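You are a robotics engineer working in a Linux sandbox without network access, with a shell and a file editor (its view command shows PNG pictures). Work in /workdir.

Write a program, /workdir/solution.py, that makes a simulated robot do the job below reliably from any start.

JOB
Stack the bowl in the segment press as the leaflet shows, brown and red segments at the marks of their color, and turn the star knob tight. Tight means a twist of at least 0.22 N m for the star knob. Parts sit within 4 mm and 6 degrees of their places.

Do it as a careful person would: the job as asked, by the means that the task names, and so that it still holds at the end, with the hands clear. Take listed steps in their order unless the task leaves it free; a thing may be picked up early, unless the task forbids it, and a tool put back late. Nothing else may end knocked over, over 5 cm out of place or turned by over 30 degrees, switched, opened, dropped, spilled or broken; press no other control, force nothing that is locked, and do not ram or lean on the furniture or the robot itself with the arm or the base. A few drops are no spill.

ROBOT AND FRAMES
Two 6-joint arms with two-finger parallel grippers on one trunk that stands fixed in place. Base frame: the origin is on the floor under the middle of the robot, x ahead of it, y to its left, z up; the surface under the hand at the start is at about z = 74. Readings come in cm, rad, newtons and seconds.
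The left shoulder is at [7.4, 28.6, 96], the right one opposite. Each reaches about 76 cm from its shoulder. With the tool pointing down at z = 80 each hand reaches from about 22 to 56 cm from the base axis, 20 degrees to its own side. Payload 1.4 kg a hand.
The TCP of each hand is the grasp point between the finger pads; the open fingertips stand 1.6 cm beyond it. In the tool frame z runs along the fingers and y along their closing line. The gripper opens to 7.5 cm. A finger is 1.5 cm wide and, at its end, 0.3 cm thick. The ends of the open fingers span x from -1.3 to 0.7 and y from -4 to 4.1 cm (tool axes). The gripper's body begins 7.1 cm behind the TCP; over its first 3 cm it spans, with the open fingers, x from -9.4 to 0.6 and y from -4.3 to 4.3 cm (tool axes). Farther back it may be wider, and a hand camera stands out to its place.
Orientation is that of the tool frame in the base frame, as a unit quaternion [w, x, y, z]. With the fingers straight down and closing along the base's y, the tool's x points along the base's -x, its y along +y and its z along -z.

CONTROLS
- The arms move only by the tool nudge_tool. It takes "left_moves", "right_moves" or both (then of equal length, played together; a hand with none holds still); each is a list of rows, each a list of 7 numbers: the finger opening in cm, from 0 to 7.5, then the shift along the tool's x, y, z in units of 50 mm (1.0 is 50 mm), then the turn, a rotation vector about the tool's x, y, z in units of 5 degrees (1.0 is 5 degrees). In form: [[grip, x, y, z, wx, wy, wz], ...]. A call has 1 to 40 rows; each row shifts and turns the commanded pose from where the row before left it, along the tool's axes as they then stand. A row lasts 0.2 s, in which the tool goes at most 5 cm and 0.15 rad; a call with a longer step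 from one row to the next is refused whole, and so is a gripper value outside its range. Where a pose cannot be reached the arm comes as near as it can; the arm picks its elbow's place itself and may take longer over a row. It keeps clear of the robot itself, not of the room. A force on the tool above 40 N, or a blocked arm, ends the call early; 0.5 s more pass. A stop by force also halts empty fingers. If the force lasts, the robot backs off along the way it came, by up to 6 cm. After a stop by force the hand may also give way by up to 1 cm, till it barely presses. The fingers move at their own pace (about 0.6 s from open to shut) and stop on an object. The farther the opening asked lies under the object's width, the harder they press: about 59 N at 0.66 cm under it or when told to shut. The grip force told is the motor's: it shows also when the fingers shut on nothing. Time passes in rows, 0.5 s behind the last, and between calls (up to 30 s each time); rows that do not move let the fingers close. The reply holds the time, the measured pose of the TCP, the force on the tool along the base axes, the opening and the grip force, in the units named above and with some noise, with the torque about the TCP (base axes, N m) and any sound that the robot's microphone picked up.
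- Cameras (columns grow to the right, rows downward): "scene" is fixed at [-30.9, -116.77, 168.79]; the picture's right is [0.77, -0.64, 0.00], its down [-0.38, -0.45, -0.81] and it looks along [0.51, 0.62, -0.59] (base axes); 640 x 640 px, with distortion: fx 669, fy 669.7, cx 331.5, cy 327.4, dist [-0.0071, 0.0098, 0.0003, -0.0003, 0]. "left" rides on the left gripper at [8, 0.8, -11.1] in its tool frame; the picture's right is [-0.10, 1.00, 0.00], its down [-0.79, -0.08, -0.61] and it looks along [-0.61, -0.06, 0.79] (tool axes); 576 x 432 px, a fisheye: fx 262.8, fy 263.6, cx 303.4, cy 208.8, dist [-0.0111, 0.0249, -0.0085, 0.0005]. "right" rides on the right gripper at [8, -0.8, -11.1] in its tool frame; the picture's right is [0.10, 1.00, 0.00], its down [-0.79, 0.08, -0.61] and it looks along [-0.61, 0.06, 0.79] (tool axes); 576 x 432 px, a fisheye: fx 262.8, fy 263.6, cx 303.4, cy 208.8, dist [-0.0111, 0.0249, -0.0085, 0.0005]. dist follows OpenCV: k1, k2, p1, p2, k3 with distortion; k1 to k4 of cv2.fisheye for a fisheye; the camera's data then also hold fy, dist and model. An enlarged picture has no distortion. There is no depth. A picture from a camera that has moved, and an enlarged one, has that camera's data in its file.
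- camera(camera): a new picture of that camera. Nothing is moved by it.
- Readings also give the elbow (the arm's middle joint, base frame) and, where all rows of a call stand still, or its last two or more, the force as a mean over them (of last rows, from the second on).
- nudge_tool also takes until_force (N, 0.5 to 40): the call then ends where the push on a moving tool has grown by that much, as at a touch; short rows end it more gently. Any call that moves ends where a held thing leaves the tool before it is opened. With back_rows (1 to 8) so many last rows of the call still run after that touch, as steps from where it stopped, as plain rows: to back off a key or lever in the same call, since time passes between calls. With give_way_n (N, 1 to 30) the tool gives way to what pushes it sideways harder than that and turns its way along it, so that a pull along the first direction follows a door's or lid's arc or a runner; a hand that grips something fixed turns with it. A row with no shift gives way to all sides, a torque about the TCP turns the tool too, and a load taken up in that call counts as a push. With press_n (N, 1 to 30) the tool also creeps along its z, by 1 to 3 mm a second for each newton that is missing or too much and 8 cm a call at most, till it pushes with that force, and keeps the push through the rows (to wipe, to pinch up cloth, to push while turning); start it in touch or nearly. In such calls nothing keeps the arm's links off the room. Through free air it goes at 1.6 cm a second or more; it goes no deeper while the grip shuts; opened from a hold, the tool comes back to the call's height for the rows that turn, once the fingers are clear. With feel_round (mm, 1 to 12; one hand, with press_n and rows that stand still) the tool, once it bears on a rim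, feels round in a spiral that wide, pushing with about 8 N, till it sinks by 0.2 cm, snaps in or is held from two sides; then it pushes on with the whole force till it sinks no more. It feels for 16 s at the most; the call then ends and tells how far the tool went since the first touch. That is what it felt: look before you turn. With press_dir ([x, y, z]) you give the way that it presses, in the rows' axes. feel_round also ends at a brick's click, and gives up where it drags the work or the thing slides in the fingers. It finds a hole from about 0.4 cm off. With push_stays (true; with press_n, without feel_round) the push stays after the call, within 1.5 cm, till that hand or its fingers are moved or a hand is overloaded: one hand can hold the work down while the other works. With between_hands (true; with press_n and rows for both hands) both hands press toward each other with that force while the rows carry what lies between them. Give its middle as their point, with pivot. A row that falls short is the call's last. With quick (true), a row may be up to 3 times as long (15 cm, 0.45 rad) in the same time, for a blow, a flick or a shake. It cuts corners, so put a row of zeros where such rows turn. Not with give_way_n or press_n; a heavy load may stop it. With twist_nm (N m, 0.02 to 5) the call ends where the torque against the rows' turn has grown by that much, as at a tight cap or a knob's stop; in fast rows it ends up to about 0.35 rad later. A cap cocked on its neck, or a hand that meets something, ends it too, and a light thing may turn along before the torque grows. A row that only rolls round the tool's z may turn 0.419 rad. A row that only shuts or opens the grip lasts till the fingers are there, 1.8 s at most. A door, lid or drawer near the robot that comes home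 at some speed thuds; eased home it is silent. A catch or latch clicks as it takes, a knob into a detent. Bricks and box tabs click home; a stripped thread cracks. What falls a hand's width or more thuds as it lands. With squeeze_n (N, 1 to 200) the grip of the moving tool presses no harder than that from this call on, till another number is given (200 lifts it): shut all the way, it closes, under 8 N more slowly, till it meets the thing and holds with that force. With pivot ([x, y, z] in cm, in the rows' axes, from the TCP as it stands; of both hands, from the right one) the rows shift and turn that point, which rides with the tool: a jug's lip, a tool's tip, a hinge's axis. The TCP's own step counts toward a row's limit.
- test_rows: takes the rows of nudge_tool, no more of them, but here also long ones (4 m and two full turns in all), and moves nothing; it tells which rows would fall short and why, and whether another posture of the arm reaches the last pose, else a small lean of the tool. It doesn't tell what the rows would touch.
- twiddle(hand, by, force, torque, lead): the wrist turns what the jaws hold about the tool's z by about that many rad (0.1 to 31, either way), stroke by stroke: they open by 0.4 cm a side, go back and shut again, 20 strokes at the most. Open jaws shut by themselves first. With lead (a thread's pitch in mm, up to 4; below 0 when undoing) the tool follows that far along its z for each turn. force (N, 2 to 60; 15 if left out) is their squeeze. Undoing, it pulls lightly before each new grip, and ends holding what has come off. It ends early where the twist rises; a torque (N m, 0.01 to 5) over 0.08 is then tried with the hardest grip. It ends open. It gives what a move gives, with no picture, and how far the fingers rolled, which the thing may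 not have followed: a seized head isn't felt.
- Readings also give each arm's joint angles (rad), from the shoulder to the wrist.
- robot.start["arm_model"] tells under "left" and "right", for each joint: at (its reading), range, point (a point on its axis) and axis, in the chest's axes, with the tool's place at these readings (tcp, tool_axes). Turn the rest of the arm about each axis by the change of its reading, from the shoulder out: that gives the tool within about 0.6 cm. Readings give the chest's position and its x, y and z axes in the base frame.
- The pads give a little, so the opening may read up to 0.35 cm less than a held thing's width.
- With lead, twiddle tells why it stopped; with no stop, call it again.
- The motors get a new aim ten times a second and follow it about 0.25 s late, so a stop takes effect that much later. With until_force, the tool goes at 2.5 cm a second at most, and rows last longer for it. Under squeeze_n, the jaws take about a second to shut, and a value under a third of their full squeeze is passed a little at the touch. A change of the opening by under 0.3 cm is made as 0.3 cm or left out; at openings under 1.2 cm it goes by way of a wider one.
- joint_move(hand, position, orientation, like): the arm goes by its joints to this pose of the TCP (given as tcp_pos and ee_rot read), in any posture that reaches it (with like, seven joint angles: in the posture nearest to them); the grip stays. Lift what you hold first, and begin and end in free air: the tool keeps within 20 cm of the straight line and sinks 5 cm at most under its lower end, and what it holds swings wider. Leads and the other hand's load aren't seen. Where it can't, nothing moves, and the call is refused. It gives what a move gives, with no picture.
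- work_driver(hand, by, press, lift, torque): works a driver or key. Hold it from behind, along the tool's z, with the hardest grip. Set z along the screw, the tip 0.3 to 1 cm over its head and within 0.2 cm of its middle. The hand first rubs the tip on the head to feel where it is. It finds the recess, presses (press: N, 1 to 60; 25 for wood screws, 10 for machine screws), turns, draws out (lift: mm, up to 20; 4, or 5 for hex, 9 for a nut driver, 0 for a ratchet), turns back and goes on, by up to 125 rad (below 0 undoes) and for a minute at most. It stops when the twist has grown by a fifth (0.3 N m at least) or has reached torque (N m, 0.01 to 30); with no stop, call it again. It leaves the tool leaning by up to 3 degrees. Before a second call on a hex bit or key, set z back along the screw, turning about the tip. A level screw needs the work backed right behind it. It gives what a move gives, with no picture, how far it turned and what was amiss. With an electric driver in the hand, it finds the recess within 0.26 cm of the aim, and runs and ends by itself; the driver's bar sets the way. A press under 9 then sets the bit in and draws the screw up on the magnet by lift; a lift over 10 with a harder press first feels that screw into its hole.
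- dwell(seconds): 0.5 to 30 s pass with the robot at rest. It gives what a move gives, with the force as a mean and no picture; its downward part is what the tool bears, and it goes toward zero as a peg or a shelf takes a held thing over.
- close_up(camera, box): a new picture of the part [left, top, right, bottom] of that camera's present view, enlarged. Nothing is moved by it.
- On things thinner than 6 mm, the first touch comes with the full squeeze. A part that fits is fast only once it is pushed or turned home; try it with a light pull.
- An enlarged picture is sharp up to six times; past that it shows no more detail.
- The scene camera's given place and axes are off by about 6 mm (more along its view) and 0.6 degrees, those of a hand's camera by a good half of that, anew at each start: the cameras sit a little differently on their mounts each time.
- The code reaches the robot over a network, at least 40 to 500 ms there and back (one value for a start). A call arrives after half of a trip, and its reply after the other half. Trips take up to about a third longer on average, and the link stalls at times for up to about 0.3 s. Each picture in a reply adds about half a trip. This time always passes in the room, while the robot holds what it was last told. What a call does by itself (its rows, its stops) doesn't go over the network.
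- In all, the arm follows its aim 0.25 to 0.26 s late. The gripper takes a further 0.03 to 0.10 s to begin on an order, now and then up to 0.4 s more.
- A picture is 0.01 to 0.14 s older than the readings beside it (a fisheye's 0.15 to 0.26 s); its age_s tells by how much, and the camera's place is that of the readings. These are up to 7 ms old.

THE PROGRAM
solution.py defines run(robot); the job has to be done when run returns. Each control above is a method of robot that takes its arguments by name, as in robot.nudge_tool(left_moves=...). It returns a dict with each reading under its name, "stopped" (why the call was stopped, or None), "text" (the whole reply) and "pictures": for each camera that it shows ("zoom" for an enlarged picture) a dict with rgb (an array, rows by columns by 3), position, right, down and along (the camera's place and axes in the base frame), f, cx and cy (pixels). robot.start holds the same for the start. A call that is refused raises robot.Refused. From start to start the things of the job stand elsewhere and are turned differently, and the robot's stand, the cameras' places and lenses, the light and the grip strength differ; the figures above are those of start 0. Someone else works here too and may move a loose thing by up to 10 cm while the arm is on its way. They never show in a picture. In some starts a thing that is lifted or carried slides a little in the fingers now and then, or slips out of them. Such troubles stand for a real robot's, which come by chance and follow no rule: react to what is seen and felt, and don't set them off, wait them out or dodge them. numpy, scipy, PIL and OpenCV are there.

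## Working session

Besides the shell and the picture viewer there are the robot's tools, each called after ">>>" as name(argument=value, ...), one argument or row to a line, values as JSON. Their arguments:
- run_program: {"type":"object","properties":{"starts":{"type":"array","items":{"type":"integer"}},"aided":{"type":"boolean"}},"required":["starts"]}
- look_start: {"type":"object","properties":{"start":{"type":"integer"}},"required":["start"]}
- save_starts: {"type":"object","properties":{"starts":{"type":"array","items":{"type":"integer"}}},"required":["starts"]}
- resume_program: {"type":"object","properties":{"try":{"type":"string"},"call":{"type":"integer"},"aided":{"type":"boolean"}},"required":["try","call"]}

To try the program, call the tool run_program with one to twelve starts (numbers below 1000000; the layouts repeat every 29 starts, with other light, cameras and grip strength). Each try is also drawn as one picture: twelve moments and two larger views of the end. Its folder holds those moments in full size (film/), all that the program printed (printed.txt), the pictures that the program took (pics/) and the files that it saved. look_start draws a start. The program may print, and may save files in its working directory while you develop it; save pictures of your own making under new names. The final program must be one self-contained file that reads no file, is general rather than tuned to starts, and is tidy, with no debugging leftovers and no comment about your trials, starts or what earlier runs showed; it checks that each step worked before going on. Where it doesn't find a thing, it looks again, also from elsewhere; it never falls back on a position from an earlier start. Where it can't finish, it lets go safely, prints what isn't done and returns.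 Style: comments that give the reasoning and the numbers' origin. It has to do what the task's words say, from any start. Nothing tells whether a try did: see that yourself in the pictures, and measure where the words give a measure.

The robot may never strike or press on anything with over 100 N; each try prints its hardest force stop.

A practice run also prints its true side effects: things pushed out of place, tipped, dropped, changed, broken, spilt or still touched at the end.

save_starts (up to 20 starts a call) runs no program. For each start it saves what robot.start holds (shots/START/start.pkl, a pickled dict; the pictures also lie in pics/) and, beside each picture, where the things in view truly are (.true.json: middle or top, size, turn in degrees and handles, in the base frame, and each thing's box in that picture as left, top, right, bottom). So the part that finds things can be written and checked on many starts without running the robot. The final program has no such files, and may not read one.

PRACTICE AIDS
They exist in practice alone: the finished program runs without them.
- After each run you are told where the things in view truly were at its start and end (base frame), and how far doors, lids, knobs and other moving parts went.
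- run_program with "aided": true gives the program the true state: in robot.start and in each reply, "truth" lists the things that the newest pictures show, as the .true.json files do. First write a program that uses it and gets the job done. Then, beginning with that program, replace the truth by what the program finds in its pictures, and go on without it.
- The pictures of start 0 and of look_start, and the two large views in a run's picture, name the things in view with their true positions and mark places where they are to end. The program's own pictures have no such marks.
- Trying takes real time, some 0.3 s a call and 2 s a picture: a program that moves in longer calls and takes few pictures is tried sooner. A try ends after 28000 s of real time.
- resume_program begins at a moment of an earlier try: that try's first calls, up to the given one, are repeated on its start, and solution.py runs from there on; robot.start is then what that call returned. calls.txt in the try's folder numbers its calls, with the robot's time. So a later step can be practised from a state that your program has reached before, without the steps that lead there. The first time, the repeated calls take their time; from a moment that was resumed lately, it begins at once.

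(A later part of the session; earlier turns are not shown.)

```bash
cd /workdir/dev/src; cat 10_geometry.py 20_shapes.py 30_view.py
```

```text
import collections
import contextlib
import functools
import itertools

import cv2
import numpy as np
from scipy.spatial import ConvexHull
from scipy.spatial.transform import Rotation

# ---------------------------------------------------------------------------------------------
# Rigid motions. Lengths are in cm, angles in rad, poses are 4 x 4 matrices.
# ---------------------------------------------------------------------------------------------
X, Y, Z = np.eye(3)
DEG = np.pi / 180


def unit(v):
    v = np.asarray(v, float)
    return v / np.maximum(np.linalg.norm(v, axis=-1, keepdims=True), 1e-12)


def norm(v):
    return float(np.linalg.norm(v))


def turn(vector):
    """The rotation matrix of a rotation vector."""
    return cv2.Rodrigues(np.asarray(vector, float).copy())[0]


def turn_vector(matrix):
    return Rotation.from_matrix(matrix).as_rotvec()


def turn_onto(a, b):
    """The least rotation that takes direction a to direction b."""
    axis = np.cross(a, b)
    return turn(unit(axis) * np.arctan2(norm(axis), np.dot(a, b)))


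def pose(rotation=None, place=(0, 0, 0)):
    out = np.eye(4)
    if rotation is not None:
        out[:3, :3] = rotation
    out[:3, 3] = place
    return out


def shift(place):
    return pose(None, place)


def spin(vector):
    return pose(turn(vector))


def inverse(T):
    return np.linalg.inv(T)


def carry(T, points):
    return np.asarray(points, float) @ T[:3, :3].T + T[:3, 3]


def nudged(T, step):
    """T shifted by step[:3] and turned about its own origin by step[3:], both in the outer axes."""
    return pose(turn(step[3:]) @ T[:3, :3], T[:3, 3] + step[:3])


def gap(T, goal):
    """The step for which nudged(T, step) is the goal."""
    return np.r_[goal[:3, 3] - T[:3, 3], turn_vector(goal[:3, :3] @ T[:3, :3].T)]


def polar(radius, angle, z=0.0):
    return np.array([radius * np.cos(angle), radius * np.sin(angle), z])


def wrap(angle, period=2 * np.pi):
    return (angle + period / 2) % period - period / 2


def yaw_of(T):
    return np.arctan2(T[1, 0], T[0, 0])
# ---------------------------------------------------------------------------------------------
# Shapes: edges to be matched with pictures, and convex solids that hide or hinder.
# ---------------------------------------------------------------------------------------------
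class Solids:
    """A union of convex solids, each given by its corner points."""

    def __init__(self, corners):
        self.corners = [np.asarray(c, float) for c in corners]
        planes = [np.unique(ConvexHull(c).equations.round(4), axis=0) for c in self.corners]
        most = max(len(p) for p in planes)
        self.planes = np.array([np.vstack([p, np.repeat(p[:1], most - len(p), 0)]) for p in planes])
        self.points = np.vstack(self.corners)
        self.low, self.high = self.points.min(0), self.points.max(0)
        self.middle = (self.low + self.high) / 2
        self.radius = float(np.linalg.norm(self.points - self.middle, axis=1).max())

    def skin(self):
        """Points along the edges and across the faces, closer together on small things."""
        spacing, points = np.clip(self.radius / 11, 0.55, 8), [self.points]
        for corners in self.corners:
            for a, b in {tuple(sorted(pair)) for face in ConvexHull(corners).simplices
                         for pair in zip(face, np.roll(face, 1))}:
                points.append(np.linspace(corners[a], corners[b], int(norm(corners[a] - corners[b]) / spacing) + 2))
        points = np.vstack(points)
        return points[np.unique(np.round(points / (0.5 * spacing)), axis=0, return_index=True)[1]]

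    def distance(self, points):
        """A lower bound of each point's distance from the solids; negative inside."""
        return (self.planes[:, :, :3] @ points.T + self.planes[:, :, 3:]).max(1).min(0)

    def hides(self, points, eye, grown=-0.03):
        """Which points are hidden from the eye. Shrunk a little, a solid spares its own edges."""
        at_point = self.planes[:, :, :3] @ points.T + self.planes[:, :, 3:] - grown
        at_eye = (self.planes[:, :, :3] @ eye + self.planes[:, :, 3] - grown)[:, :, None]
        slope = at_eye - at_point
        cut = -at_point / np.where(np.abs(slope) < 1e-9, 1e-9, slope)
        enter = np.where(slope <= -1e-9, cut, 0).max(1)
        leave = np.where(slope > -1e-9, cut, 1).min(1)
        return (enter < leave).any(0)


def apart(body, other, most):
    """The distance between two bodies, or most if it is more. A body is a pair of solids and their pose."""
    (a, A), (b, B) = body, other
    T = inverse(A) @ B
    if norm(np.maximum(np.abs(carry(T, b.middle) - a.middle) - (a.high - a.middle), 0)) < b.radius + most:
        for solids, points in ((a, carry(T, b.skin)), (b, carry(inverse(T), a.skin))):
            points = points[((points > solids.low - most) & (points < solids.high + most)).all(1)]
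            most = min(most, solids.distance(points).min()) if len(points) and most > 0 else most
    return most


class Shape:
    """Edges are (start, end, one face's normal, the other's, round); a round one shows only as an outline."""

    def __init__(self, edges, solids, spacing=0.2):
        rows = []
        for a, b, n1, n2, is_round in edges:
            count = max(1, round(norm(b - a) / spacing))
            for t in (np.arange(count) + 0.5) / count:
                rows.append(np.r_[a + t * (b - a), unit(b - a), unit(n1), unit(n2), is_round])
        rows = np.array(rows)
        self.points, self.along, self.n1, self.n2 = (rows[:, i:i + 3] for i in (0, 3, 6, 9))
        self.round = rows[:, 12] > 0
        self.solids = Solids(solids)
        self.corners = self.solids.points
        self.radius = float(np.linalg.norm(self.corners, axis=1).max())

    def visible(self, eye):
        """The numbers of the edge points that the eye sees, and which of them lie on the outline."""
        sight = unit(eye - self.points)
        front1, front2 = (sight * self.n1).sum(1) > 0, (sight * self.n2).sum(1) > 0
        outline = front1 != front2
        index = np.flatnonzero(np.where(self.round, outline, front1 | front2))
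        index = index[~self.solids.hides(self.points[index], eye)]
        return index, outline[index]


def prism_corners(polygon, low, high):
    return np.array([[x, y, z] for z in (low, high) for x, y in polygon])


def box(x0, x1, y0, y1, low, high):
    return prism_corners(rectangle(x0, x1, y0, y1), low, high)


def prism_edges(polygon, low, high):
    """The edges of a counter-clockwise polygon drawn out along z."""
    p = np.c_[polygon, np.zeros(len(polygon))]
    sides = unit(np.cross(np.roll(p, -1, 0) - p, Z))
    edges = []
    for i, a in enumerate(p):
        b = p[(i + 1) % len(p)]
        edges += [(a + low * Z, b + low * Z, sides[i], -Z, False), (a + high * Z, b + high * Z, sides[i], Z, False),
                  (a + low * Z, a + high * Z, sides[i], sides[i - 1], sides[i] @ sides[i - 1] > np.cos(25 * DEG))]
    return edges


def regular(radius, sides=24, phase=0.0):
    return [polar(radius, phase + 2 * np.pi * i / sides)[:2] for i in range(sides)]


def rectangle(x0, x1, y0, y1):
    return [(x0, y0), (x1, y0), (x1, y1), (x0, y1)]


def painted(polygon, z, facing=Z):
    """The border of a mark or a hole on a level face."""
    p = np.c_[polygon, np.full(len(polygon), z)]
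    return [(a, b, facing, facing, False) for a, b in zip(p, np.roll(p, -1, 0))]


def placed(T, edges):
    R = T[:3, :3]
    return [(carry(T, a), carry(T, b), R @ n1, R @ n2, r) for a, b, n1, n2, r in edges]


# ---------------------------------------------------------------------------------------------
# Pictures, and fitting a shape's edges to them.
# ---------------------------------------------------------------------------------------------
def camera_pose(picture):
    axes = np.array([picture["right"], picture["down"], picture["along"]]).T
    return pose(Rotation.from_matrix(axes).as_matrix(), picture["position"])


# Each material's colours lie along a line in (ln R/G, ln G/B), with the grey of the board at zero.
HUES = {"grey": (-0.02, -0.02, 0.04, 0.03), "green": (-0.22, 0.18, -0.14, 0.22), "maple": (0.05, 0.19, 0.26, 0.5),
        "walnut": (0.19, 0.1, 0.41, 0.35), "padauk": (0.58, 0.12, 1.0, 0.38), "orange": (0.56, 0.48, 0.83, 1.2),
        "yellow": (0.12, 0.85, 0.25, 1.5)}


def hue_table():
    grid = np.stack(np.mgrid[:256, :256], -1) / 100 - 0.6
    distances = []
    for line in HUES.values():
        start, span = np.array(line[:2]), np.subtract(line[2:], line[:2])
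        share = np.clip((grid - start) @ span / (span @ span), 0, 1)
        distances.append(np.linalg.norm(grid - start - share[..., None] * span, axis=-1))
    return np.argmin(distances, 0)


HUE_TABLE = hue_table()


def chroma(rgb, grey):
    logs = np.log((rgb + np.float32(4)) / np.asarray(grey, np.float32))
    return logs[..., :2] - logs[..., 1:]


class View:
    """A square picture free of distortion, with the pose of its camera and a mask of what the hand hides."""

    def __init__(self, rgb, f, centre, camera, grey):
        self.rgb, self.f, self.centre, self.pose, self.grey = rgb, float(f), np.array(centre, float), camera, grey
        self.size = rgb.shape[0]
        self.blind = np.zeros(rgb.shape[:2], np.uint8)
        self.maps = {}

    def smooth(self):
        return cv2.GaussianBlur(self.rgb.astype(np.float32), (0, 0), 1.2)

    def slopes(self):
        """Slopes relative to the brightness around, so that a contrast is the same in light and in shade
        (the 14 keeps the grain in black down), split into brightness and two colour parts."""
        around = cv2.blur(cv2.blur(self.smooth, (13, 13)), (13, 13)) + 14
        mix = np.array([[1 / 3, 1 / 3, 1 / 3], [1.3, -1.3, 0], [0, 1.3, -1.3]], np.float32)
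        return [cv2.transform(cv2.Sobel(self.smooth, -1, *order, scale=1 / 8) / around, mix)
                for order in ((1, 0), (0, 1))]

    def hues(self):
        index = np.clip((chroma(self.smooth, self.grey) + 0.6) * 100, 0, 255).astype(np.uint8)
        return HUE_TABLE[index[..., 0], index[..., 1]]

    def mask(self, colour):
        return self.hues == list(HUES).index(colour)

    def edge_map(self, sector, width):
        """From 0 to 1, whether an edge with one of eight directions passes within about width pixels."""
        if (sector, width) not in self.maps:
            nx, ny = float(np.cos(sector * np.pi / 8)), float(np.sin(sector * np.pi / 8))
            dx, dy = self.slopes
            power = np.maximum(np.square(dx * nx + dy * ny).sum(-1) - 2 * np.square(dy * nx - dx * ny).sum(-1), 0)
            strength = np.where(self.blind > 0, 0.3, power / (power + 0.03 ** 2)).astype(np.float32)
            self.maps[sector, width] = cv2.blur(cv2.dilate(strength, np.ones((width, width))), (width, width))
        return self.maps[sector, width]

    def towards(self, point, radius, scale):
        """The view of a camera in the same place that looks straight at a point, at scale pixels per cm."""
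        size, distance = int(2 * radius * scale) + 1, norm(point - self.eye)
        camera = pose(turn_onto(self.pose[:3, 2], unit(point - self.eye)) @ self.pose[:3, :3], self.eye)
        part = View(np.zeros((size, size, 3)), scale * distance, [size // 2] * 2, camera, self.grey)
        pixels = self.project(self.eye + 10 * part.rays(np.stack(np.mgrid[:size, :size][::-1], -1)))
        shrink = self.scale(point) / scale
        source = cv2.GaussianBlur(self.rgb, (0, 0), 0.4 * shrink) if shrink > 1.5 else self.rgb
        part.rgb = cv2.remap(source, pixels.astype(np.float32), None, cv2.INTER_LINEAR, None, cv2.BORDER_REPLICATE)
        part.blind = (~self.shows(pixels, 1)).astype(np.uint8)
        return part

    @property
    def eye(self):
        return self.pose[:3, 3]

    def project(self, points):
        local = (np.asarray(points, float) - self.eye) @ self.pose[:3, :3]
        return self.centre + self.f * local[..., :2] / np.maximum(local[..., 2:], 0.5)

    def rays(self, pixels):
        flat = (np.asarray(pixels, float) - self.centre) / self.f
        return unit(np.concatenate([flat, np.ones_like(flat[..., :1])], -1)) @ self.pose[:3, :3].T

    def on_level(self, pixels, z):
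        rays = self.rays(pixels)
        return self.eye + rays * ((z - self.eye[2]) / rays[..., 2:])

    def scale(self, point):
        """Pixels per cm at a point."""
        return self.f / max((point - self.eye) @ self.pose[:3, 2], 0.5)

    def shows(self, pixels, border=3):
        inside = ((pixels > border) & (pixels < self.size - 1 - border)).all(-1)
        index = np.clip(pixels, 0, self.size - 1).astype(int)
        return inside & (self.blind[index[..., 1], index[..., 0]] == 0)

    def silhouette(self, solids, T, first=None):
        """A mask of the solids, or of the first so many of them."""
        mask = np.zeros((self.size, self.size), np.uint8)
        for corners in solids.corners[:first]:
            pixels = np.clip(self.project(carry(T, corners)), -4000, 4000)
            cv2.fillConvexPoly(mask, cv2.convexHull(np.round(pixels * 4).astype(np.int32)), 1, shift=2)
        return mask

    def contrast(self, pixels, normals):
        """How strong an edge with that normal is at those pixels; crossing edges count against it."""
        where = pixels.astype(np.float32)
        dx, dy = (cv2.remap(s, where, None, cv2.INTER_LINEAR) for s in self.slopes)
        nx, ny = normals[..., :1].astype(np.float32), normals[..., 1:].astype(np.float32)
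        across, along = dx * nx + dy * ny, dy * nx - dx * ny
        return np.sqrt(np.maximum((across ** 2).sum(-1) - 2 * (along ** 2).sum(-1), 0))


class Outline:
    """The edge points of a posed shape that a view shows, with their normals in the picture."""

    def __init__(self, view, shape, T, hiders=(), most=700):
        index, outer = shape.visible(carry(inverse(T), view.eye))
        keep = view.shows(view.project(carry(T, shape.points[index])))
        for solids, where in hiders:
            back = inverse(where)
            keep &= ~solids.hides(carry(back @ T, shape.points[index]), carry(back, view.eye), 0.03)
        stride = int(keep.sum()) // most + 1
        self.index, self.outer = index[keep][::stride], outer[keep][::stride]
        self.points = carry(T, shape.points[self.index])
        self.pixels = view.project(self.points)
        along = shape.along[self.index] @ T[:3, :3].T
        self.normals = unit(view.project(self.points + 0.01 * along) - self.pixels)[:, ::-1] * [1, -1]
        # The points of an edge that runs along the line of sight crowd together, so they count for less.
        self.weights = np.linalg.norm(np.cross(along, unit(self.points - view.eye)), axis=1) + 0.01
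        self.view, self.origin = view, T[:3, 3]

    def __len__(self):
        return len(self.index)

    def jacobian(self):
        """How far each point moves along its normal for a step of the shape (see nudged)."""
        view = self.view
        local = (self.points - view.eye) @ view.pose[:3, :3]
        outward = -(self.normals * local[:, :2]).sum(1) / local[:, 2]
        push = (view.f / local[:, 2:] * np.c_[self.normals, outward]) @ view.pose[:3, :3].T
        return np.c_[push, np.cross(self.points - self.origin, push)]

    def edges(self, reach):
        """The picture's edges on each normal: their offsets in pixels, and weights from 0 to 1."""
        offsets = np.arange(-reach - 1, reach + 2)
        pixels = self.pixels[:, None] + offsets[None, :, None] * self.normals[:, None]
        along = 2.0 * (self.normals[:, ::-1] * [1, -1])[:, None]
        strength = sum(self.view.contrast(pixels + k * along, self.normals[:, None]) for k in (-1, 0, 1)) / 3
        before, here, after = strength[:, :-2], strength[:, 1:-1], strength[:, 2:]
        peak = (here > before) & (here >= after) & self.view.shows(pixels[:, 1:-1])
        fine = 0.5 * (before - after) / np.minimum(before - 2 * here + after, -1e-6)
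        # After the blur, a step of 10 % in tone rises by 0.025 a pixel; grain stays under half of that.
        return offsets[1:-1] + np.clip(fine, -0.5, 0.5), peak * here ** 2 / (here ** 2 + 0.02 ** 2) * (here > 0.006)


class Fit:
    """A pose found in a picture. match is the share of the visible edge points that lie on an edge."""

    def __init__(self, T, match=0.0, count=0, information=None):
        self.pose, self.match, self.count, self.information = T, match, count, information
        self.score = 0.0


def fit_edges(view, shape, guess, spread, reach=8, hiders=(), prior=None):
    """Pull a shape's edges onto the picture's, first softly from reach pixels away, then sharply.

    spread (six values, as a step) tells how far the pose may be from prior, which is guess unless given.
    """
    T, prior = guess, guess if prior is None else prior
    stiffness = np.diag(1 / np.square(spread)) if np.ndim(spread) == 1 else np.linalg.inv(spread)
    widths = np.geomspace(max(reach / 2, 1.2), 0.9, 3 if reach < 8 else 4)
    for width in widths:
        outline = Outline(view, shape, T, hiders)
        if len(outline) < 12:
            return Fit(guess)
        offsets, weights = outline.edges(int(2.5 * width) + 2)
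        J, step, pull = outline.jacobian(), np.zeros(6), gap(T, prior)
        # Neighbouring points share their errors, so all of them count as 40 independent ones at the most.
        share = min(1.0, 40 / len(outline)) / width ** 2
        for _ in range(8):
            near = weights * np.exp(-0.5 * ((offsets - (J @ step)[:, None]) / width) ** 2)
            total = near.sum(1)
            target = (near * offsets).sum(1) / np.maximum(total, 1e-9)
            trust = share * outline.weights * total / (total + 0.25)
            information = J.T @ (trust[:, None] * J)
            step = np.linalg.solve(information + stiffness, J.T @ (trust * target) + stiffness @ pull)
        T = nudged(T, step)
    hits = (weights * (np.abs(offsets - (J @ step)[:, None]) < 1.6)).max(1)
    # One long edge fits almost anywhere, so the direction that fits worst counts as well.
    ways = np.round(np.arctan2(*outline.normals.T) / (np.pi / 4)) % 4
    shares = [outline.weights * (ways == way) / outline.weights.sum() for way in range(4)]
    worst = min(hits @ share / share.sum() for share in shares if share.sum() > 0.1)
    return Fit(T, float(0.6 * hits @ sum(shares) + 0.4 * worst), len(outline), information)


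def edge_scores(outline, shifts, width):
    """The share of an outline that lies on the picture's edges, for each shift in pixels."""
    sectors = np.round(np.arctan2(outline.normals[:, 1], outline.normals[:, 0]) / (np.pi / 8)).astype(int) % 8
    scores = np.zeros(len(shifts))
    for sector in np.unique(sectors):
        where = (outline.pixels[sectors == sector][:, None] + shifts).astype(np.float32)
        scores += cv2.remap(outline.view.edge_map(sector, width), where, None, cv2.INTER_NEAREST).sum(0)
    return scores / max(len(outline), 1)


def square_grid(reach, step):
    line = step * np.arange(-(reach // step), reach // step + 1)
    return np.stack(np.meshgrid(line, line), -1).reshape(-1, 2)


def swung(view, T, pixels):
    """T moved across the line of sight by so many pixels."""
    centre = view.project(T[:3, 3])
    return pose(T[:3, :3], view.eye + view.rays(centre + pixels) * norm(T[:3, 3] - view.eye))


def slide_onto_edges(view, shape, guess, reach, hiders=(), tries=3):
    """Poses within reach cm across the line of sight at which the shape's edges fit best."""
    pixel_reach = reach * view.scale(guess[:3, 3])
    step = max(2, int(pixel_reach / 25))
    shifts = square_grid(pixel_reach, step)
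    scores = edge_scores(Outline(view, shape, guess, hiders, most=220), shifts, step // 2 * 2 + 3)
    found = []
    for _ in range(tries):
        best = shifts[scores.argmax()]
        scores[np.linalg.norm(shifts - best, axis=1) < max(8, pixel_reach / 6)] = -1
        found.append(swung(view, guess, best))
    return found
```

```bash
cd /workdir/dev/src; cat 35_press.py 37_parts.py 70_sight.py
```

```text
# ---------------------------------------------------------------------------------------------
# The press. Its origin is on the board under the rod, its x points at a red mark. The sizes of
# the press and of the parts are measured from enlarged pictures of them.
# ---------------------------------------------------------------------------------------------
TABLE, BOARD = 74.0, 75.5
BASE_TOP, FLOOR, BOSS_TOP, FENCE_TOP, DIVIDER_TOP, ROD_TOP = 1.96, 2.6, 3.0, 3.21, 3.5, 15.8
POCKETS = 30 * DEG * np.arange(12)  # marks alternate with plain pockets: red, plain, brown, plain
FLOOR_MARK, FENCE_MARK = rectangle(5.96, 7.34, -1.0, 1.0), rectangle(8.18, 8.74, -1.3, 1.3)


def press_shape():
    base, plate, rod = rectangle(-9.5, 9.5, -9.5, 9.5), regular(9.39, 36), regular(0.487, 16)
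    boss, fence = regular(5.38 / np.cos(15 * DEG), 12, 15 * DEG), rectangle(8.02, 8.89, -1.93, 1.93)
    edges = painted(base, BASE_TOP) + painted(plate, FLOOR) + painted(boss, BOSS_TOP)
    edges += [e for e in prism_edges(rod, BOSS_TOP + 0.3, ROD_TOP - 1.0) if e[4]]
    solids = [prism_corners(base, 0, BASE_TOP), prism_corners(regular(9.39, 12), BASE_TOP, FLOOR),
              prism_corners(boss, FLOOR, BOSS_TOP), prism_corners(regular(0.487, 8), BOSS_TOP, ROD_TOP)]
    for number, angle in enumerate(POCKETS):
        T = spin(Z * angle)
        edges += placed(T, painted(fence, FENCE_TOP))
        solids.append(carry(T, prism_corners(fence, FLOOR, FENCE_TOP)))
        solids.append(carry(T @ spin(Z * 15 * DEG), box(5.45, 8.55, -0.1, 0.1, FLOOR, DIVIDER_TOP - 0.05)))
        if number % 2 == 0:
            edges += placed(T, painted(FLOOR_MARK, FLOOR + 0.01) + painted(FENCE_MARK, FENCE_TOP + 0.01))
    for x, y in rectangle(-8.25, 8.25, -8.25, 8.25):
        edges += placed(shift([x, y, 0]), painted(regular(0.6, 6), 2.36))
    return Shape(edges, solids)


PRESS = press_shape()


def from_above(views, level, corner, cells, cell):
    """The views laid onto a level plane, rows along x and columns along y, and which cells they cover."""
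    rows, columns = np.mgrid[:cells[0], :cells[1]]
    points = np.stack([corner[0] + cell * rows, corner[1] + cell * columns, np.full(rows.shape, level)], -1)
    picture, seen = np.zeros(points.shape, np.float32), np.zeros(rows.shape, bool)
    for view in views:
        pixels = view.project(points).astype(np.float32)
        shown = view.shows(pixels) & ~seen
        smooth = cv2.GaussianBlur(view.rgb, (0, 0), 2.0)
        picture[shown] = cv2.remap(smooth, pixels, None, cv2.INTER_LINEAR)[shown]
        seen |= shown
    return picture, seen


def guess_press(views, near, reach):
    """The pose within reach of near at which a drawing of the press from above fits best, and how well."""
    cell, half = 0.5, 23
    cells = 2 * (int(reach / cell) + half) + 1
    corner = np.asarray(near[:2]) - cell * (cells // 2)
    picture, seen = from_above(views, BOARD + FLOOR, corner, (cells, cells), cell)
    if seen.sum() < 500:
        return 0.0, None
    picture[~seen] = np.median(picture[seen], axis=0)

    def features(rgb):
        red = np.maximum(rgb[..., 0] - rgb[..., 1], 0)
        return cv2.GaussianBlur(np.dstack([rgb[..., 1], 2 * red]), (0, 0), 1.0)

    picture, best = features(picture), (0.0, None)
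    for yaw in np.arange(0, 120, 5) * DEG:
        drawing = np.full((2 * half + 1, 2 * half + 1, 3), 90, np.float32)
        patches = [(0, regular(9.2), (200, 200, 200))]
        patches += [(angle, mark, (75, 60, 55) if number % 2 else (200, 60, 50))
                    for number, angle in enumerate(POCKETS[::2]) for mark in (FLOOR_MARK, FENCE_MARK)]
        for angle, polygon, colour in patches:
            pixels = (np.array(polygon) @ turn(Z * (yaw + angle))[:2, :2].T / cell + half)[:, ::-1]
            cv2.fillConvexPoly(drawing, np.round(16 * pixels).astype(np.int32), colour, shift=4)
        scores = cv2.matchTemplate(picture, features(drawing), cv2.TM_CCOEFF_NORMED)
        row, column = np.unravel_index(scores.argmax(), scores.shape)
        if scores[row, column] > best[0]:
            place = corner + cell * (np.array([row, column]) + half)
            best = float(scores[row, column]), pose(turn(Z * yaw), [*place, BOARD])
    return best


def find_press(view, near, reach, hiders=()):
    """Fit the press to a view that shows all of it. The marks repeat every 120 degrees; the base does not."""
    score, guess = guess_press([view], near, reach)
    if score < 0.3:
        return Fit(None)
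    loose = [3, 3, 3, 0.1, 0.1, 0.1]
    rough = fit_edges(view, PRESS, guess, loose, 24).pose
    turned = [rough @ spin(Z * third * 120 * DEG) for third in range(3)]
    fits = [fit_edges(view, PRESS, T, loose, 8, [(solids, T @ seat) for solids, seat in hiders]) for T in turned]
    return max(fits, key=lambda fit: fit.match)
# ---------------------------------------------------------------------------------------------
# The loose parts. Each has its origin at half height, with z up as it sits in the press.
# ---------------------------------------------------------------------------------------------
# The fingers close along a line through a point, on that width; their tips pass the point by depth.
Pinch = collections.namedtuple("Pinch", "point closing width depth cost")


class Kind:
    """A sort of part.

    folds: how often it repeats in a turn about z (0 if it is round). flips: whether upside down is the same.
    rests: the ways it can lie, as the direction that then points down; it may be put down in the first stands.
    slack: by how many degrees it may be let go tilted and still fall into the intended rest.
    """

    def __init__(self, name, colour, shape, folds, flips, rests, pinches, slack=0, stands=1):
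        self.name, self.colour, self.shape, self.folds, self.flips = name, colour, shape, folds, flips
        self.rests, self.slack, self.stands = unit(rests), slack, stands
        self.pinches = [Pinch(tuple(point), tuple(closing), *rest) for point, closing, *rest in pinches]
        self.solids, self.radius = shape.solids, shape.radius
        self.half = float(shape.corners[:, 2].max())
        steps = folds or 24
        self.symmetries = np.array([spin(Z * 2 * np.pi * k / steps) @ spin(X * np.pi * flip)
                                    for flip in range(1 + flips) for k in range(steps)])

    def drop(self, T):
        """How far its lowest point lies under its origin."""
        return -float((self.shape.corners @ T[2, :3]).min())

    def lying(self, down, yaw):
        """The pose in which it lies on z = 0 with that direction down."""
        R = turn(Z * yaw) @ (turn(X * np.pi) if down[2] > 0.999 else turn_onto(down, -Z))
        return pose(R, Z * self.drop(R))

    def nearest_rest(self, T):
        """The rest that a pose is nearest to, as a direction of this very pose, and the angle to it."""
        down = -T[2, :3]
        rests = np.vstack([self.rests @ S[:3, :3].T for S in self.symmetries])
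        best = rests[(rests @ down).argmax()]
        return best, float(np.arccos(min(best @ down, 1.0)))

    def like(self, T, model):
        """The description of pose T, among those that symmetry allows, which is nearest to a model pose."""
        T = max((T @ S for S in self.symmetries), key=lambda pose_: np.trace(model[:3, :3].T @ pose_[:3, :3]))
        return T if self.folds else T @ spin(Z * yaw_of(inverse(T) @ model))


def cylinder(radius, low, high, sides=24):
    return prism_edges(regular(radius, sides), low, high), [prism_corners(regular(radius, sides), low, high)]


def segment_kind(wood):
    """A twelfth of a ring, with its long face toward +x."""
    polygon = [(-1.2, -1.195), (1.2, -1.84), (1.2, 1.84), (-1.2, 1.195)]
    shape = Shape(prism_edges(polygon, -1.1, 1.1), [prism_corners(polygon, -1.1, 1.1)], 0.15)
    # The fingertips end at half height, over the press's fence. The slanted faces give a poor hold.
    pinches = [(0 * X, X, 2.4, 0.05, 0), (0 * X, Z, 2.2, 0.25, 0), (0.1 * X, Y, 3.4, 0.25, 13)]
    return Kind(wood + " segment", wood, shape, 1, True, [-Z, polar(1, 105 * DEG), X, -X], pinches, 20, 2)


def ring_kind(wood, outer, inner):
    """A twelve-sided ring, 1.9 high; outer and inner are the distances of its flats from the axis."""
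    out, hole = (regular(r / np.cos(15 * DEG), 12, 15 * DEG) for r in (outer, inner))
    shape = Shape(prism_edges(out, -0.95, 0.95) + prism_edges(hole[::-1], -0.95, 0.95),
                  [prism_corners([out[k - 1], out[k], hole[k], hole[k - 1]], -0.95, 0.95) for k in range(12)])
    pinches = [(X * (outer + inner) / 2, X, outer - inner, depth, cost)
               for depth, cost in ((0.45, 0), (0.1, 2), (-0.2, 5))]
    return Kind(wood + " ring", wood, shape, 12, True, [-Z], pinches)


def spider_kind():
    """A hub with three fins, whose chamfered steps lie 1 mm inside the three rings."""
    low, profile, steps = -3.55, [(1.0, -3.55)], []
    for radius, top in ((5.1, -0.83), (4.0, 1.1), (3.0, 3.05)):
        corners = [(radius, low), (radius, top - 0.54), (radius - 0.32, top)]
        profile, steps, low = profile + corners, steps + [[(0, low), *corners, (0, top)]], top
    hub, solids = cylinder(1.13, -3.55, 3.55, 16)
    edges = [e for e in hub if e[1][2] > 0] + painted(regular(0.55, 12), 3.55)
    fin = [e for e in prism_edges(profile + [(1.0, low)], -0.31, 0.31) if max(e[0][0], e[1][0]) > 1.1]
    for angle in np.arange(3) * 120 * DEG:
        T = spin(Z * angle) @ spin(X * 90 * DEG)
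        edges += placed(T, fin)
        solids += [carry(T, prism_corners(step, -0.31, 0.31)) for step in steps]
    pinches = [((r, 0, z), Y, 0.62, 0.6, cost) for r, z, cost in ((2.4, 1.2, 0), (2.9, -0.2, 0), (3.8, -1.6, 2))]
    lying = polar(np.cos(15 * DEG), 60 * DEG, np.sin(15 * DEG))
    return Kind("spider", "orange", Shape(edges, solids), 3, False, [-Z, lying], pinches, 15, 2)


def disc_kind():
    (plate, plate_solid), (foot, foot_solid) = cylinder(4.17, -1.5, 0, 36), cylinder(2.38, 0.01, 1.5)
    shape = Shape(plate + foot + painted(regular(0.55, 12), 1.5), plate_solid + foot_solid)
    pinches = [(0.75 * Z, X, 4.76, depth, cost) for depth, cost in ((0.3, 0), (0.0, 2))]
    return Kind("base disc", "walnut", shape, 0, False, [-Z], pinches)


def washer_kind():
    edges, solids = cylinder(1.71, -0.75, 0.75)
    edges += painted(regular(0.57, 12), 0.75) + painted(regular(0.57, 12), -0.75, -Z)
    return Kind("washer", "steel", Shape(edges, solids, 0.1), 0, True, [-Z, X], [(0 * X, X, 3.42, 0.2, 0)], 35)


def knob_kind():
    """A hub under a core with six lobes. Black on black, only its outline and its top's rim can be seen."""
    hub, solids = cylinder(0.95, -1.45, -0.15, 16)
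    edges = [e for e in hub if e[1][2] < -1.4 or e[4]] + painted(regular(1.5), 1.38)
    solids.append(prism_corners(regular(1.45, 12), -0.15, 1.45))
    lobe, (lobe_solid,) = cylinder(0.69, -0.15, 1.3, 16)
    for angle in POCKETS[::2]:
        T = spin(Z * angle) @ shift(X * 1.69)
        edges += placed(T, [e[:4] + (True,) for e in lobe if e[0][0] + e[1][0] > -0.5])
        solids.append(carry(T, lobe_solid))
    # It lies on its hub, on two lobes, on two lobes and the hub's rim, or on its top.
    rests = [-Z, polar(1, 30 * DEG), polar(0.734, 30 * DEG, -0.679), Z]
    pinches = [(0.55 * Z, Y, 4.3, 0.7, 0), (0.55 * Z, X, 4.76, 0.7, 2)]
    return Kind("star knob", "black", Shape(edges, solids, 0.1), 6, False, rests, pinches, 10, 3)


MAPLE, WALNUT, PADAUK = (segment_kind(wood) for wood in ("maple", "walnut", "padauk"))
RINGS = [ring_kind("walnut", 7.6, 5.2), ring_kind("maple", 6.5, 4.1), ring_kind("padauk", 5.4, 3.1)]
SPIDER, DISC, WASHER, KNOB = spider_kind(), disc_kind(), washer_kind(), knob_kind()
# How many there are, the largest first: a piece of a ring could otherwise pass for a segment.
STOCK = {**dict.fromkeys([*RINGS, SPIDER, DISC], 1), MAPLE: 6, WALNUT: 3, PADAUK: 3, KNOB: 1, WASHER: 1}
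# ---------------------------------------------------------------------------------------------
# Keeping track of the press and the parts with the hands' cameras.
# ---------------------------------------------------------------------------------------------
DOWN = np.diag([-1.0, 1, -1])  # fingers straight down, camera toward the robot


class Stuck(Exception):
    """The job cannot go on."""


class Lookout:
    def __init__(self, robot):
        self.arms = left, right = [Arm(robot, side) for side in ("left", "right")]
        left.other, right.other = right, left
        self.room, self.gauge = Room(self.arms), Gauge(self.arms)
        self.random = np.random.default_rng(0)

    def overhead(self, arm, bearing):
        """Joint angles from which the camera sees a third of the table; bearing counts outward."""
        bearing *= np.sign(arm.foot[1])
        R = turn(Z * bearing) @ turn(-Y * 12 * DEG) @ DOWN
        return arm.joints_for(pose(R, arm.foot * [1, 1, 0] + polar(16, bearing, 113) - R @ arm.mount[:3, 3]))

    def travel(self, arm, goal, pace=0.7):
        """Go to joint angles by a clear way, with the other arm parked. Returns whether the arm got there."""
        for mover, q in ((arm.other, self.overhead(arm.other, 55 * DEG)), (arm, goal)):
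            if mover is arm or np.abs(mover.joints - q).max() > 0.2:
                way, roomy = self.room.route(mover, q)
                if way is None or mover.follow(way, pace if roomy else 0.4):
                    return False
        return True

    def vantages(self, arm, point, distance):
        """Joint angles from which the camera sees a point from about that far, the best first."""
        count, random = 3000, self.random
        toward = np.arctan2(*(point - arm.foot)[1::-1])
        sights = np.array([polar(np.sin(slant), way, -np.cos(slant)) for slant, way in zip(
            random.uniform(0, 62 * DEG, count), toward + random.normal(0, 0.6, count))])
        ranges = distance * random.uniform(0.85, 1.9, count)
        seen = arm.mount[:3, :3] @ unit([0, -0.5, 1])  # the point is to show well clear of the fingers
        tools = np.tile(np.eye(4), (count, 1, 1))
        for T, sight, roll, far in zip(tools, sights, random.uniform(-2, 2, count), ranges):
            R = turn(Z * (toward + roll)) @ DOWN
            T[:3, :3] = turn_onto(R @ seen, sight) @ R
            T[:3, 3] = point - far * sight - T[:3, :3] @ arm.mount[:3, 3]
        joints = arm.joints_for(tools)
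        costs = 3 * np.abs(ranges / distance - 1) + 1.5 * (1 + sights[:, 2]) + 0.2 * np.abs(joints[:, 5])
        obstacles = self.room.obstacles(arm.load and arm.load.thing)
        for number in np.argsort(np.where(arm.leeway(joints) > 0.12, costs, np.inf)):
            if arm.leeway(joints[number]) > 0.12 and \
                    self.room.clearance(arm, joints[number], 3, obstacles, 3.5, arm.load, 3.5) >= 3.5:
                yield joints[number]

    def visit(self, arm, point, distance, count):
        """Take the arm to several vantages that differ from each other, pausing at each."""
        visited = []
        for q in self.vantages(arm, point, distance):
            if all(norm((q - old) * [3, 2, 2, 1.5, 2, 1]) > 1.3 for old in visited) and self.travel(arm, q):
                visited.append(q)
                yield
                if len(visited) == count:
                    return

    def tiles(self, arm):
        """Six pictures that cover what the arm can see of the table, each with the readings it was taken at."""
        views = []
        for bearing in (45, 0, -45):
            if self.travel(arm, self.overhead(arm, bearing * DEG), pace=1):
                views += [arm.window([left, -1.0], [left + 1.2, 0.2]) for left in (-1.15, -0.05)]
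        return views

    def prepare(self):
        """Raise the hands, find the press, calibrate both arms on it, and map the board."""
        room = self.room
        for arm in self.arms:
            if arm.tool[2, 3] < 98:
                arm.glide(shift(Z * (98 - arm.tool[2, 3])) @ arm.tool, 0.5)
        views = []
        for arm in self.arms:
            arm.set_grip(3.5)
            if self.travel(arm, self.overhead(arm, -20 * DEG)):
                for _ in range(3):
                    if arm.find_mount() or not self.travel(arm, arm.joints + [0.15, 0, 0, 0, 0, 0]):
                        break
            arm.grip = 0.0  # shut fingers hide the least
            views += self.tiles(arm)
        score, guess = guess_press(views, [42, 0], 55)
        if guess is None:
            raise Stuck("the press was not found")
        room.press = guess
        self.gauge.forget_press(guess)
        for arm in sorted(self.arms, key=lambda arm: norm(arm.foot - guess[:3, 3])):
            if not self.study_press(arm, 4):
                raise Stuck("the press was not recognised from close by")
        for view in views:
            view.pose = view.arm.camera_at(*view.readings)
        room.ground = Ground(views, room.press[:3, 3])
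        for arm in self.arms:
            arm.grey[:] = room.ground.grey([view for view in views if view.arm is arm])
        room.ground.trim(views)
        for kind, count in STOCK.items():
            fits = discover(views, kind, room.bodies(), room.ground)[:count]
            room.things += [Thing(kind, fit.pose) for fit in fits]
            room.things += [Thing(kind, None) for _ in range(count - len(fits))]

    def study_press(self, arm, count):
        """Look at the whole press from several sides. Returns whether it was seen."""
        room, seen = self.room, 0
        for _ in self.visit(arm, room.press[:3, 3] + 3 * Z, 33, count + 3):
            centre = room.press[:3, 3]
            view = arm.look([centre + offset for offset in (15 * X, -15 * X, 15 * Y, -15 * Y, 17 * Z)])
            fit = find_press(view, centre, 8, [(t.kind.solids, t.seat) for t in room.things if t.seat is not None])
            if fit.match > 0.5:
                self.gauge.update(arm, view, fit)
                room.move_press(self.gauge.press)
                seen += 1
            if seen == count:
                break
        return seen > 0

    def see_press(self, arm, view, held=None):
        """The press's pose in a picture taken close over it, or None."""
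        room = self.room
        hiders = [t.body for t in room.things if not t.lost and t is not held] + ([held.body] if held else [])
        spread = [0.6, 0.6, 0.6, 0.012, 0.012, 0.03]
        fit = fit_edges(view, PRESS, room.press, spread, 12, hiders)
        if fit.match < 0.6:
            others = [fit_edges(view, PRESS, T, spread, 12, hiders)
                      for T in slide_onto_edges(view, PRESS, room.press, 2, hiders)]
            fit = max([fit] + others, key=lambda fit: fit.match)
        if fit.match < 0.42 or fit.count < 100:
            return None
        self.gauge.update(arm, view, fit)
        room.move_press(self.gauge.press)
        return fit.pose

    def see_held(self, view, plan, doubt):
        """Take the grip from a picture. The pads square the part, but it may slide and turn between them.

        Close over the press, marks and shadows pass for the part's edges. So a new grip is believed only if it
        fits better by doubt than the known one does.
        """
        arm, kind = plan.arm, plan.thing.kind
        guess, R = arm.tool @ inverse(plan.grip), arm.tool[:3, :3]
        lever = guess[:3, 3] - carry(arm.tool, Z * (TIP - 0.6))
        mix = np.block([[R, np.cross(R.T, lever).T], [np.zeros((3, 3)), R]])
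        square = 0.15 if plan.pinch.cost >= 6 else 0.04
        spread = mix @ np.diag(np.square([0.4, 0.15, 0.4, square, 0.2, square])) @ mix.T
        # The fingers hide only what lies behind them, and the part is partly before them.
        fingers = [(Solids(finger_solids(arm.opening + 0.1)), arm.tool)]
        view.blind, blind = np.zeros_like(view.blind), view.blind
        best = kept = fit_edges(view, kind.shape, guess, [0.015] * 3 + [0.004] * 3, 3, fingers)
        if kept.match + doubt < 0.85:
            best = fit_edges(view, kind.shape, guess, spread, 12, fingers)
        if max(best.match, kept.match + doubt) < 0.65:
            tilted = [nudged(guess, mix @ [0, 0, 0, 0, angle, 0]) for angle in (-0.5, -0.25, 0, 0.25, 0.5)]
            starts = [T for start in tilted for T in slide_onto_edges(view, kind.shape, start, 1.2, fingers, 2)]
            others = [fit_edges(view, kind.shape, T, spread, 12, fingers) for T in starts]
            best = max([best] + others, key=lambda other: other.match + 0.04 * (other is best))
        view.blind = blind
        if best.match <= max(kept.match + doubt, 0.35):
            best, kept.pose = kept, guess
        plan.thing.pose = kind.like(best.pose, guess)
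        plan.grip = inverse(plan.thing.pose) @ arm.tool
        return best

    def sits(self, arm, view, thing, seat):
        """How well a view shows a part in its seat, within the seat's own play of about 1 mm."""
        kind, press = thing.kind, self.see_press(arm, view)
        press = self.room.press if press is None else press
        T, others = kind.like(press @ seat.pose, thing.pose), self.room.bodies(thing)
        spread = [0.08, 0.08, 0.03 + 0.1 * (seat.gate > 2.5 or kind in RINGS), 0.01, 0.01, 0.03]
        fit = fit_edges(view, kind.shape, T, spread, 6, others)
        miss = gap(fit.pose, kind.like(T, fit.pose))
        return fit, miss

    def see_knob(self, arm, thing):
        """Find how the knob is turned and how far it has gone down the rod. Returns whether it was seen."""
        view = arm.look_round()
        press = self.see_press(arm, view)
        press = self.room.press if press is None else press
        fit = max((fit_edges(view, KNOB.shape, press @ pose(turn(Z * yaw), Z * (ROD_TOP + up)),
                             [0.05, 0.05, 0.4, 0.02, 0.02, 0.3], 10)
                   for yaw in np.arange(0, 60, 15) * DEG for up in (0.3, 0.7, 1.2)), key=lambda fit: fit.match)
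        if fit.match > 0.45:
            thing.seat = inverse(press) @ fit.pose
            thing.pose = self.room.press @ thing.seat
        return fit.match > 0.45

    def refit(self, view, thing, careful):
        """Fit a resting thing near its last pose, and failing that in any pose."""
        kind, room, point = thing.kind, self.room, thing.pose[:3, 3]
        fit = search(view, kind, point, 1.8, room.bodies(thing), room.ground, [thing.pose])
        if fit.score < (0.75 if careful else 0.55):
            other = search(view, kind, point, 2.5, room.bodies(thing), room.ground)
            fit = other if other.score > fit.score + 0.03 else fit
        return fit

    def observe(self, arm, view, target=None, held=None):
        """Bring the loose things near the hand up to date, and find those that are not where they were."""
        room = self.room
        near = [t for t in room.things if t.seat is None and not t.lost and t is not held
                and norm(t.pose[:3, 3] - arm.tool[:3, 3]) < 14 + t.kind.radius]
        for thing in sorted(near, key=lambda t: t is not target):
            shape, hiders = thing.kind.shape, in_line(view, thing.pose[:3, 3], thing.kind.radius, room.bodies(thing))
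            whole = len(shape.visible(carry(inverse(thing.pose), view.eye))[0])
            if thing is target or len(Outline(view, shape, thing.pose, hiders, 9999)) > 0.8 * whole:
                fit = self.refit(view, thing, thing is target)
                thing.lost = fit.score < 0.45
                if thing is target and fit.score > 0.65 and room.ground.bears(thing.kind, fit.pose):
                    self.gauge.level(arm, view, fit, room.ground.level(fit.pose[:3, 3]) + thing.kind.drop(fit.pose))
                    room.move_press(self.gauge.press)
                if fit.score > 0.65 or (thing is target and not thing.lost):
                    thing.pose = thing.kind.like(fit.pose, thing.pose)
        self.recover([view])

    def recover(self, views, anywhere=False):
        """Give what the views show besides the known things to the lost ones."""
        for kind in STOCK:
            lost = [t for t in self.room.things if t.lost and t.kind is kind]
            if lost:
                for fit in discover(views, kind, self.room.bodies(), self.room.ground, 0.6, anywhere)[:len(lost)]:
                    thing = min(lost, key=lambda t: np.inf if t.pose is None else norm((t.pose - fit.pose)[:3, 3]))
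                    thing.pose, thing.lost, thing.hunted = fit.pose, False, False
                    lost.remove(thing)

    def nearest_arm(self, point):
        arm = min(self.arms, key=lambda arm: norm(arm.foot - point))
        arm.grip = 0.0  # shut fingers hide the least
        return arm

    def review(self, thing):
        """Look at a thing from close by."""
        arm = self.nearest_arm(thing.pose[:3, 3])
        for _ in self.visit(arm, thing.pose[:3, 3], 19, 1):
            self.observe(arm, arm.look_at(thing.pose[:3, 3], thing.kind.radius + 6), thing)

    def comb(self, thing, point, count):
        """Look for a lost thing round a point, from so many sides. Returns whether it was found."""
        arm = self.nearest_arm(point)
        for _ in self.visit(arm, point, 30, count):
            view = arm.look_at(point, 15)
            for anywhere in (False, norm(point - self.room.press[:3, 3]) < 22):
                self.recover([view], anywhere)
            if not thing.lost:
                return True
        return False

    def hunt(self, thing, thorough):
        """Look for a lost thing round its last place, then over the whole table: from high up, or piece by piece."""
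        if thing.pose is not None and self.comb(thing, np.r_[thing.pose[:2, 3], BOARD], 3):
            return
        if thorough:
            spots = [[x, y, 0] for y in range(-42, 43, 21) for x in (-14, 10)]
            any(self.comb(thing, spot, 1) for spot in carry(self.room.ground.pose, spots))
        for arm in self.arms:
            if thing.lost:
                arm.grip = 0.0
                views = self.tiles(arm)
                for anywhere in (False, True):
                    self.recover(views, anywhere)
```

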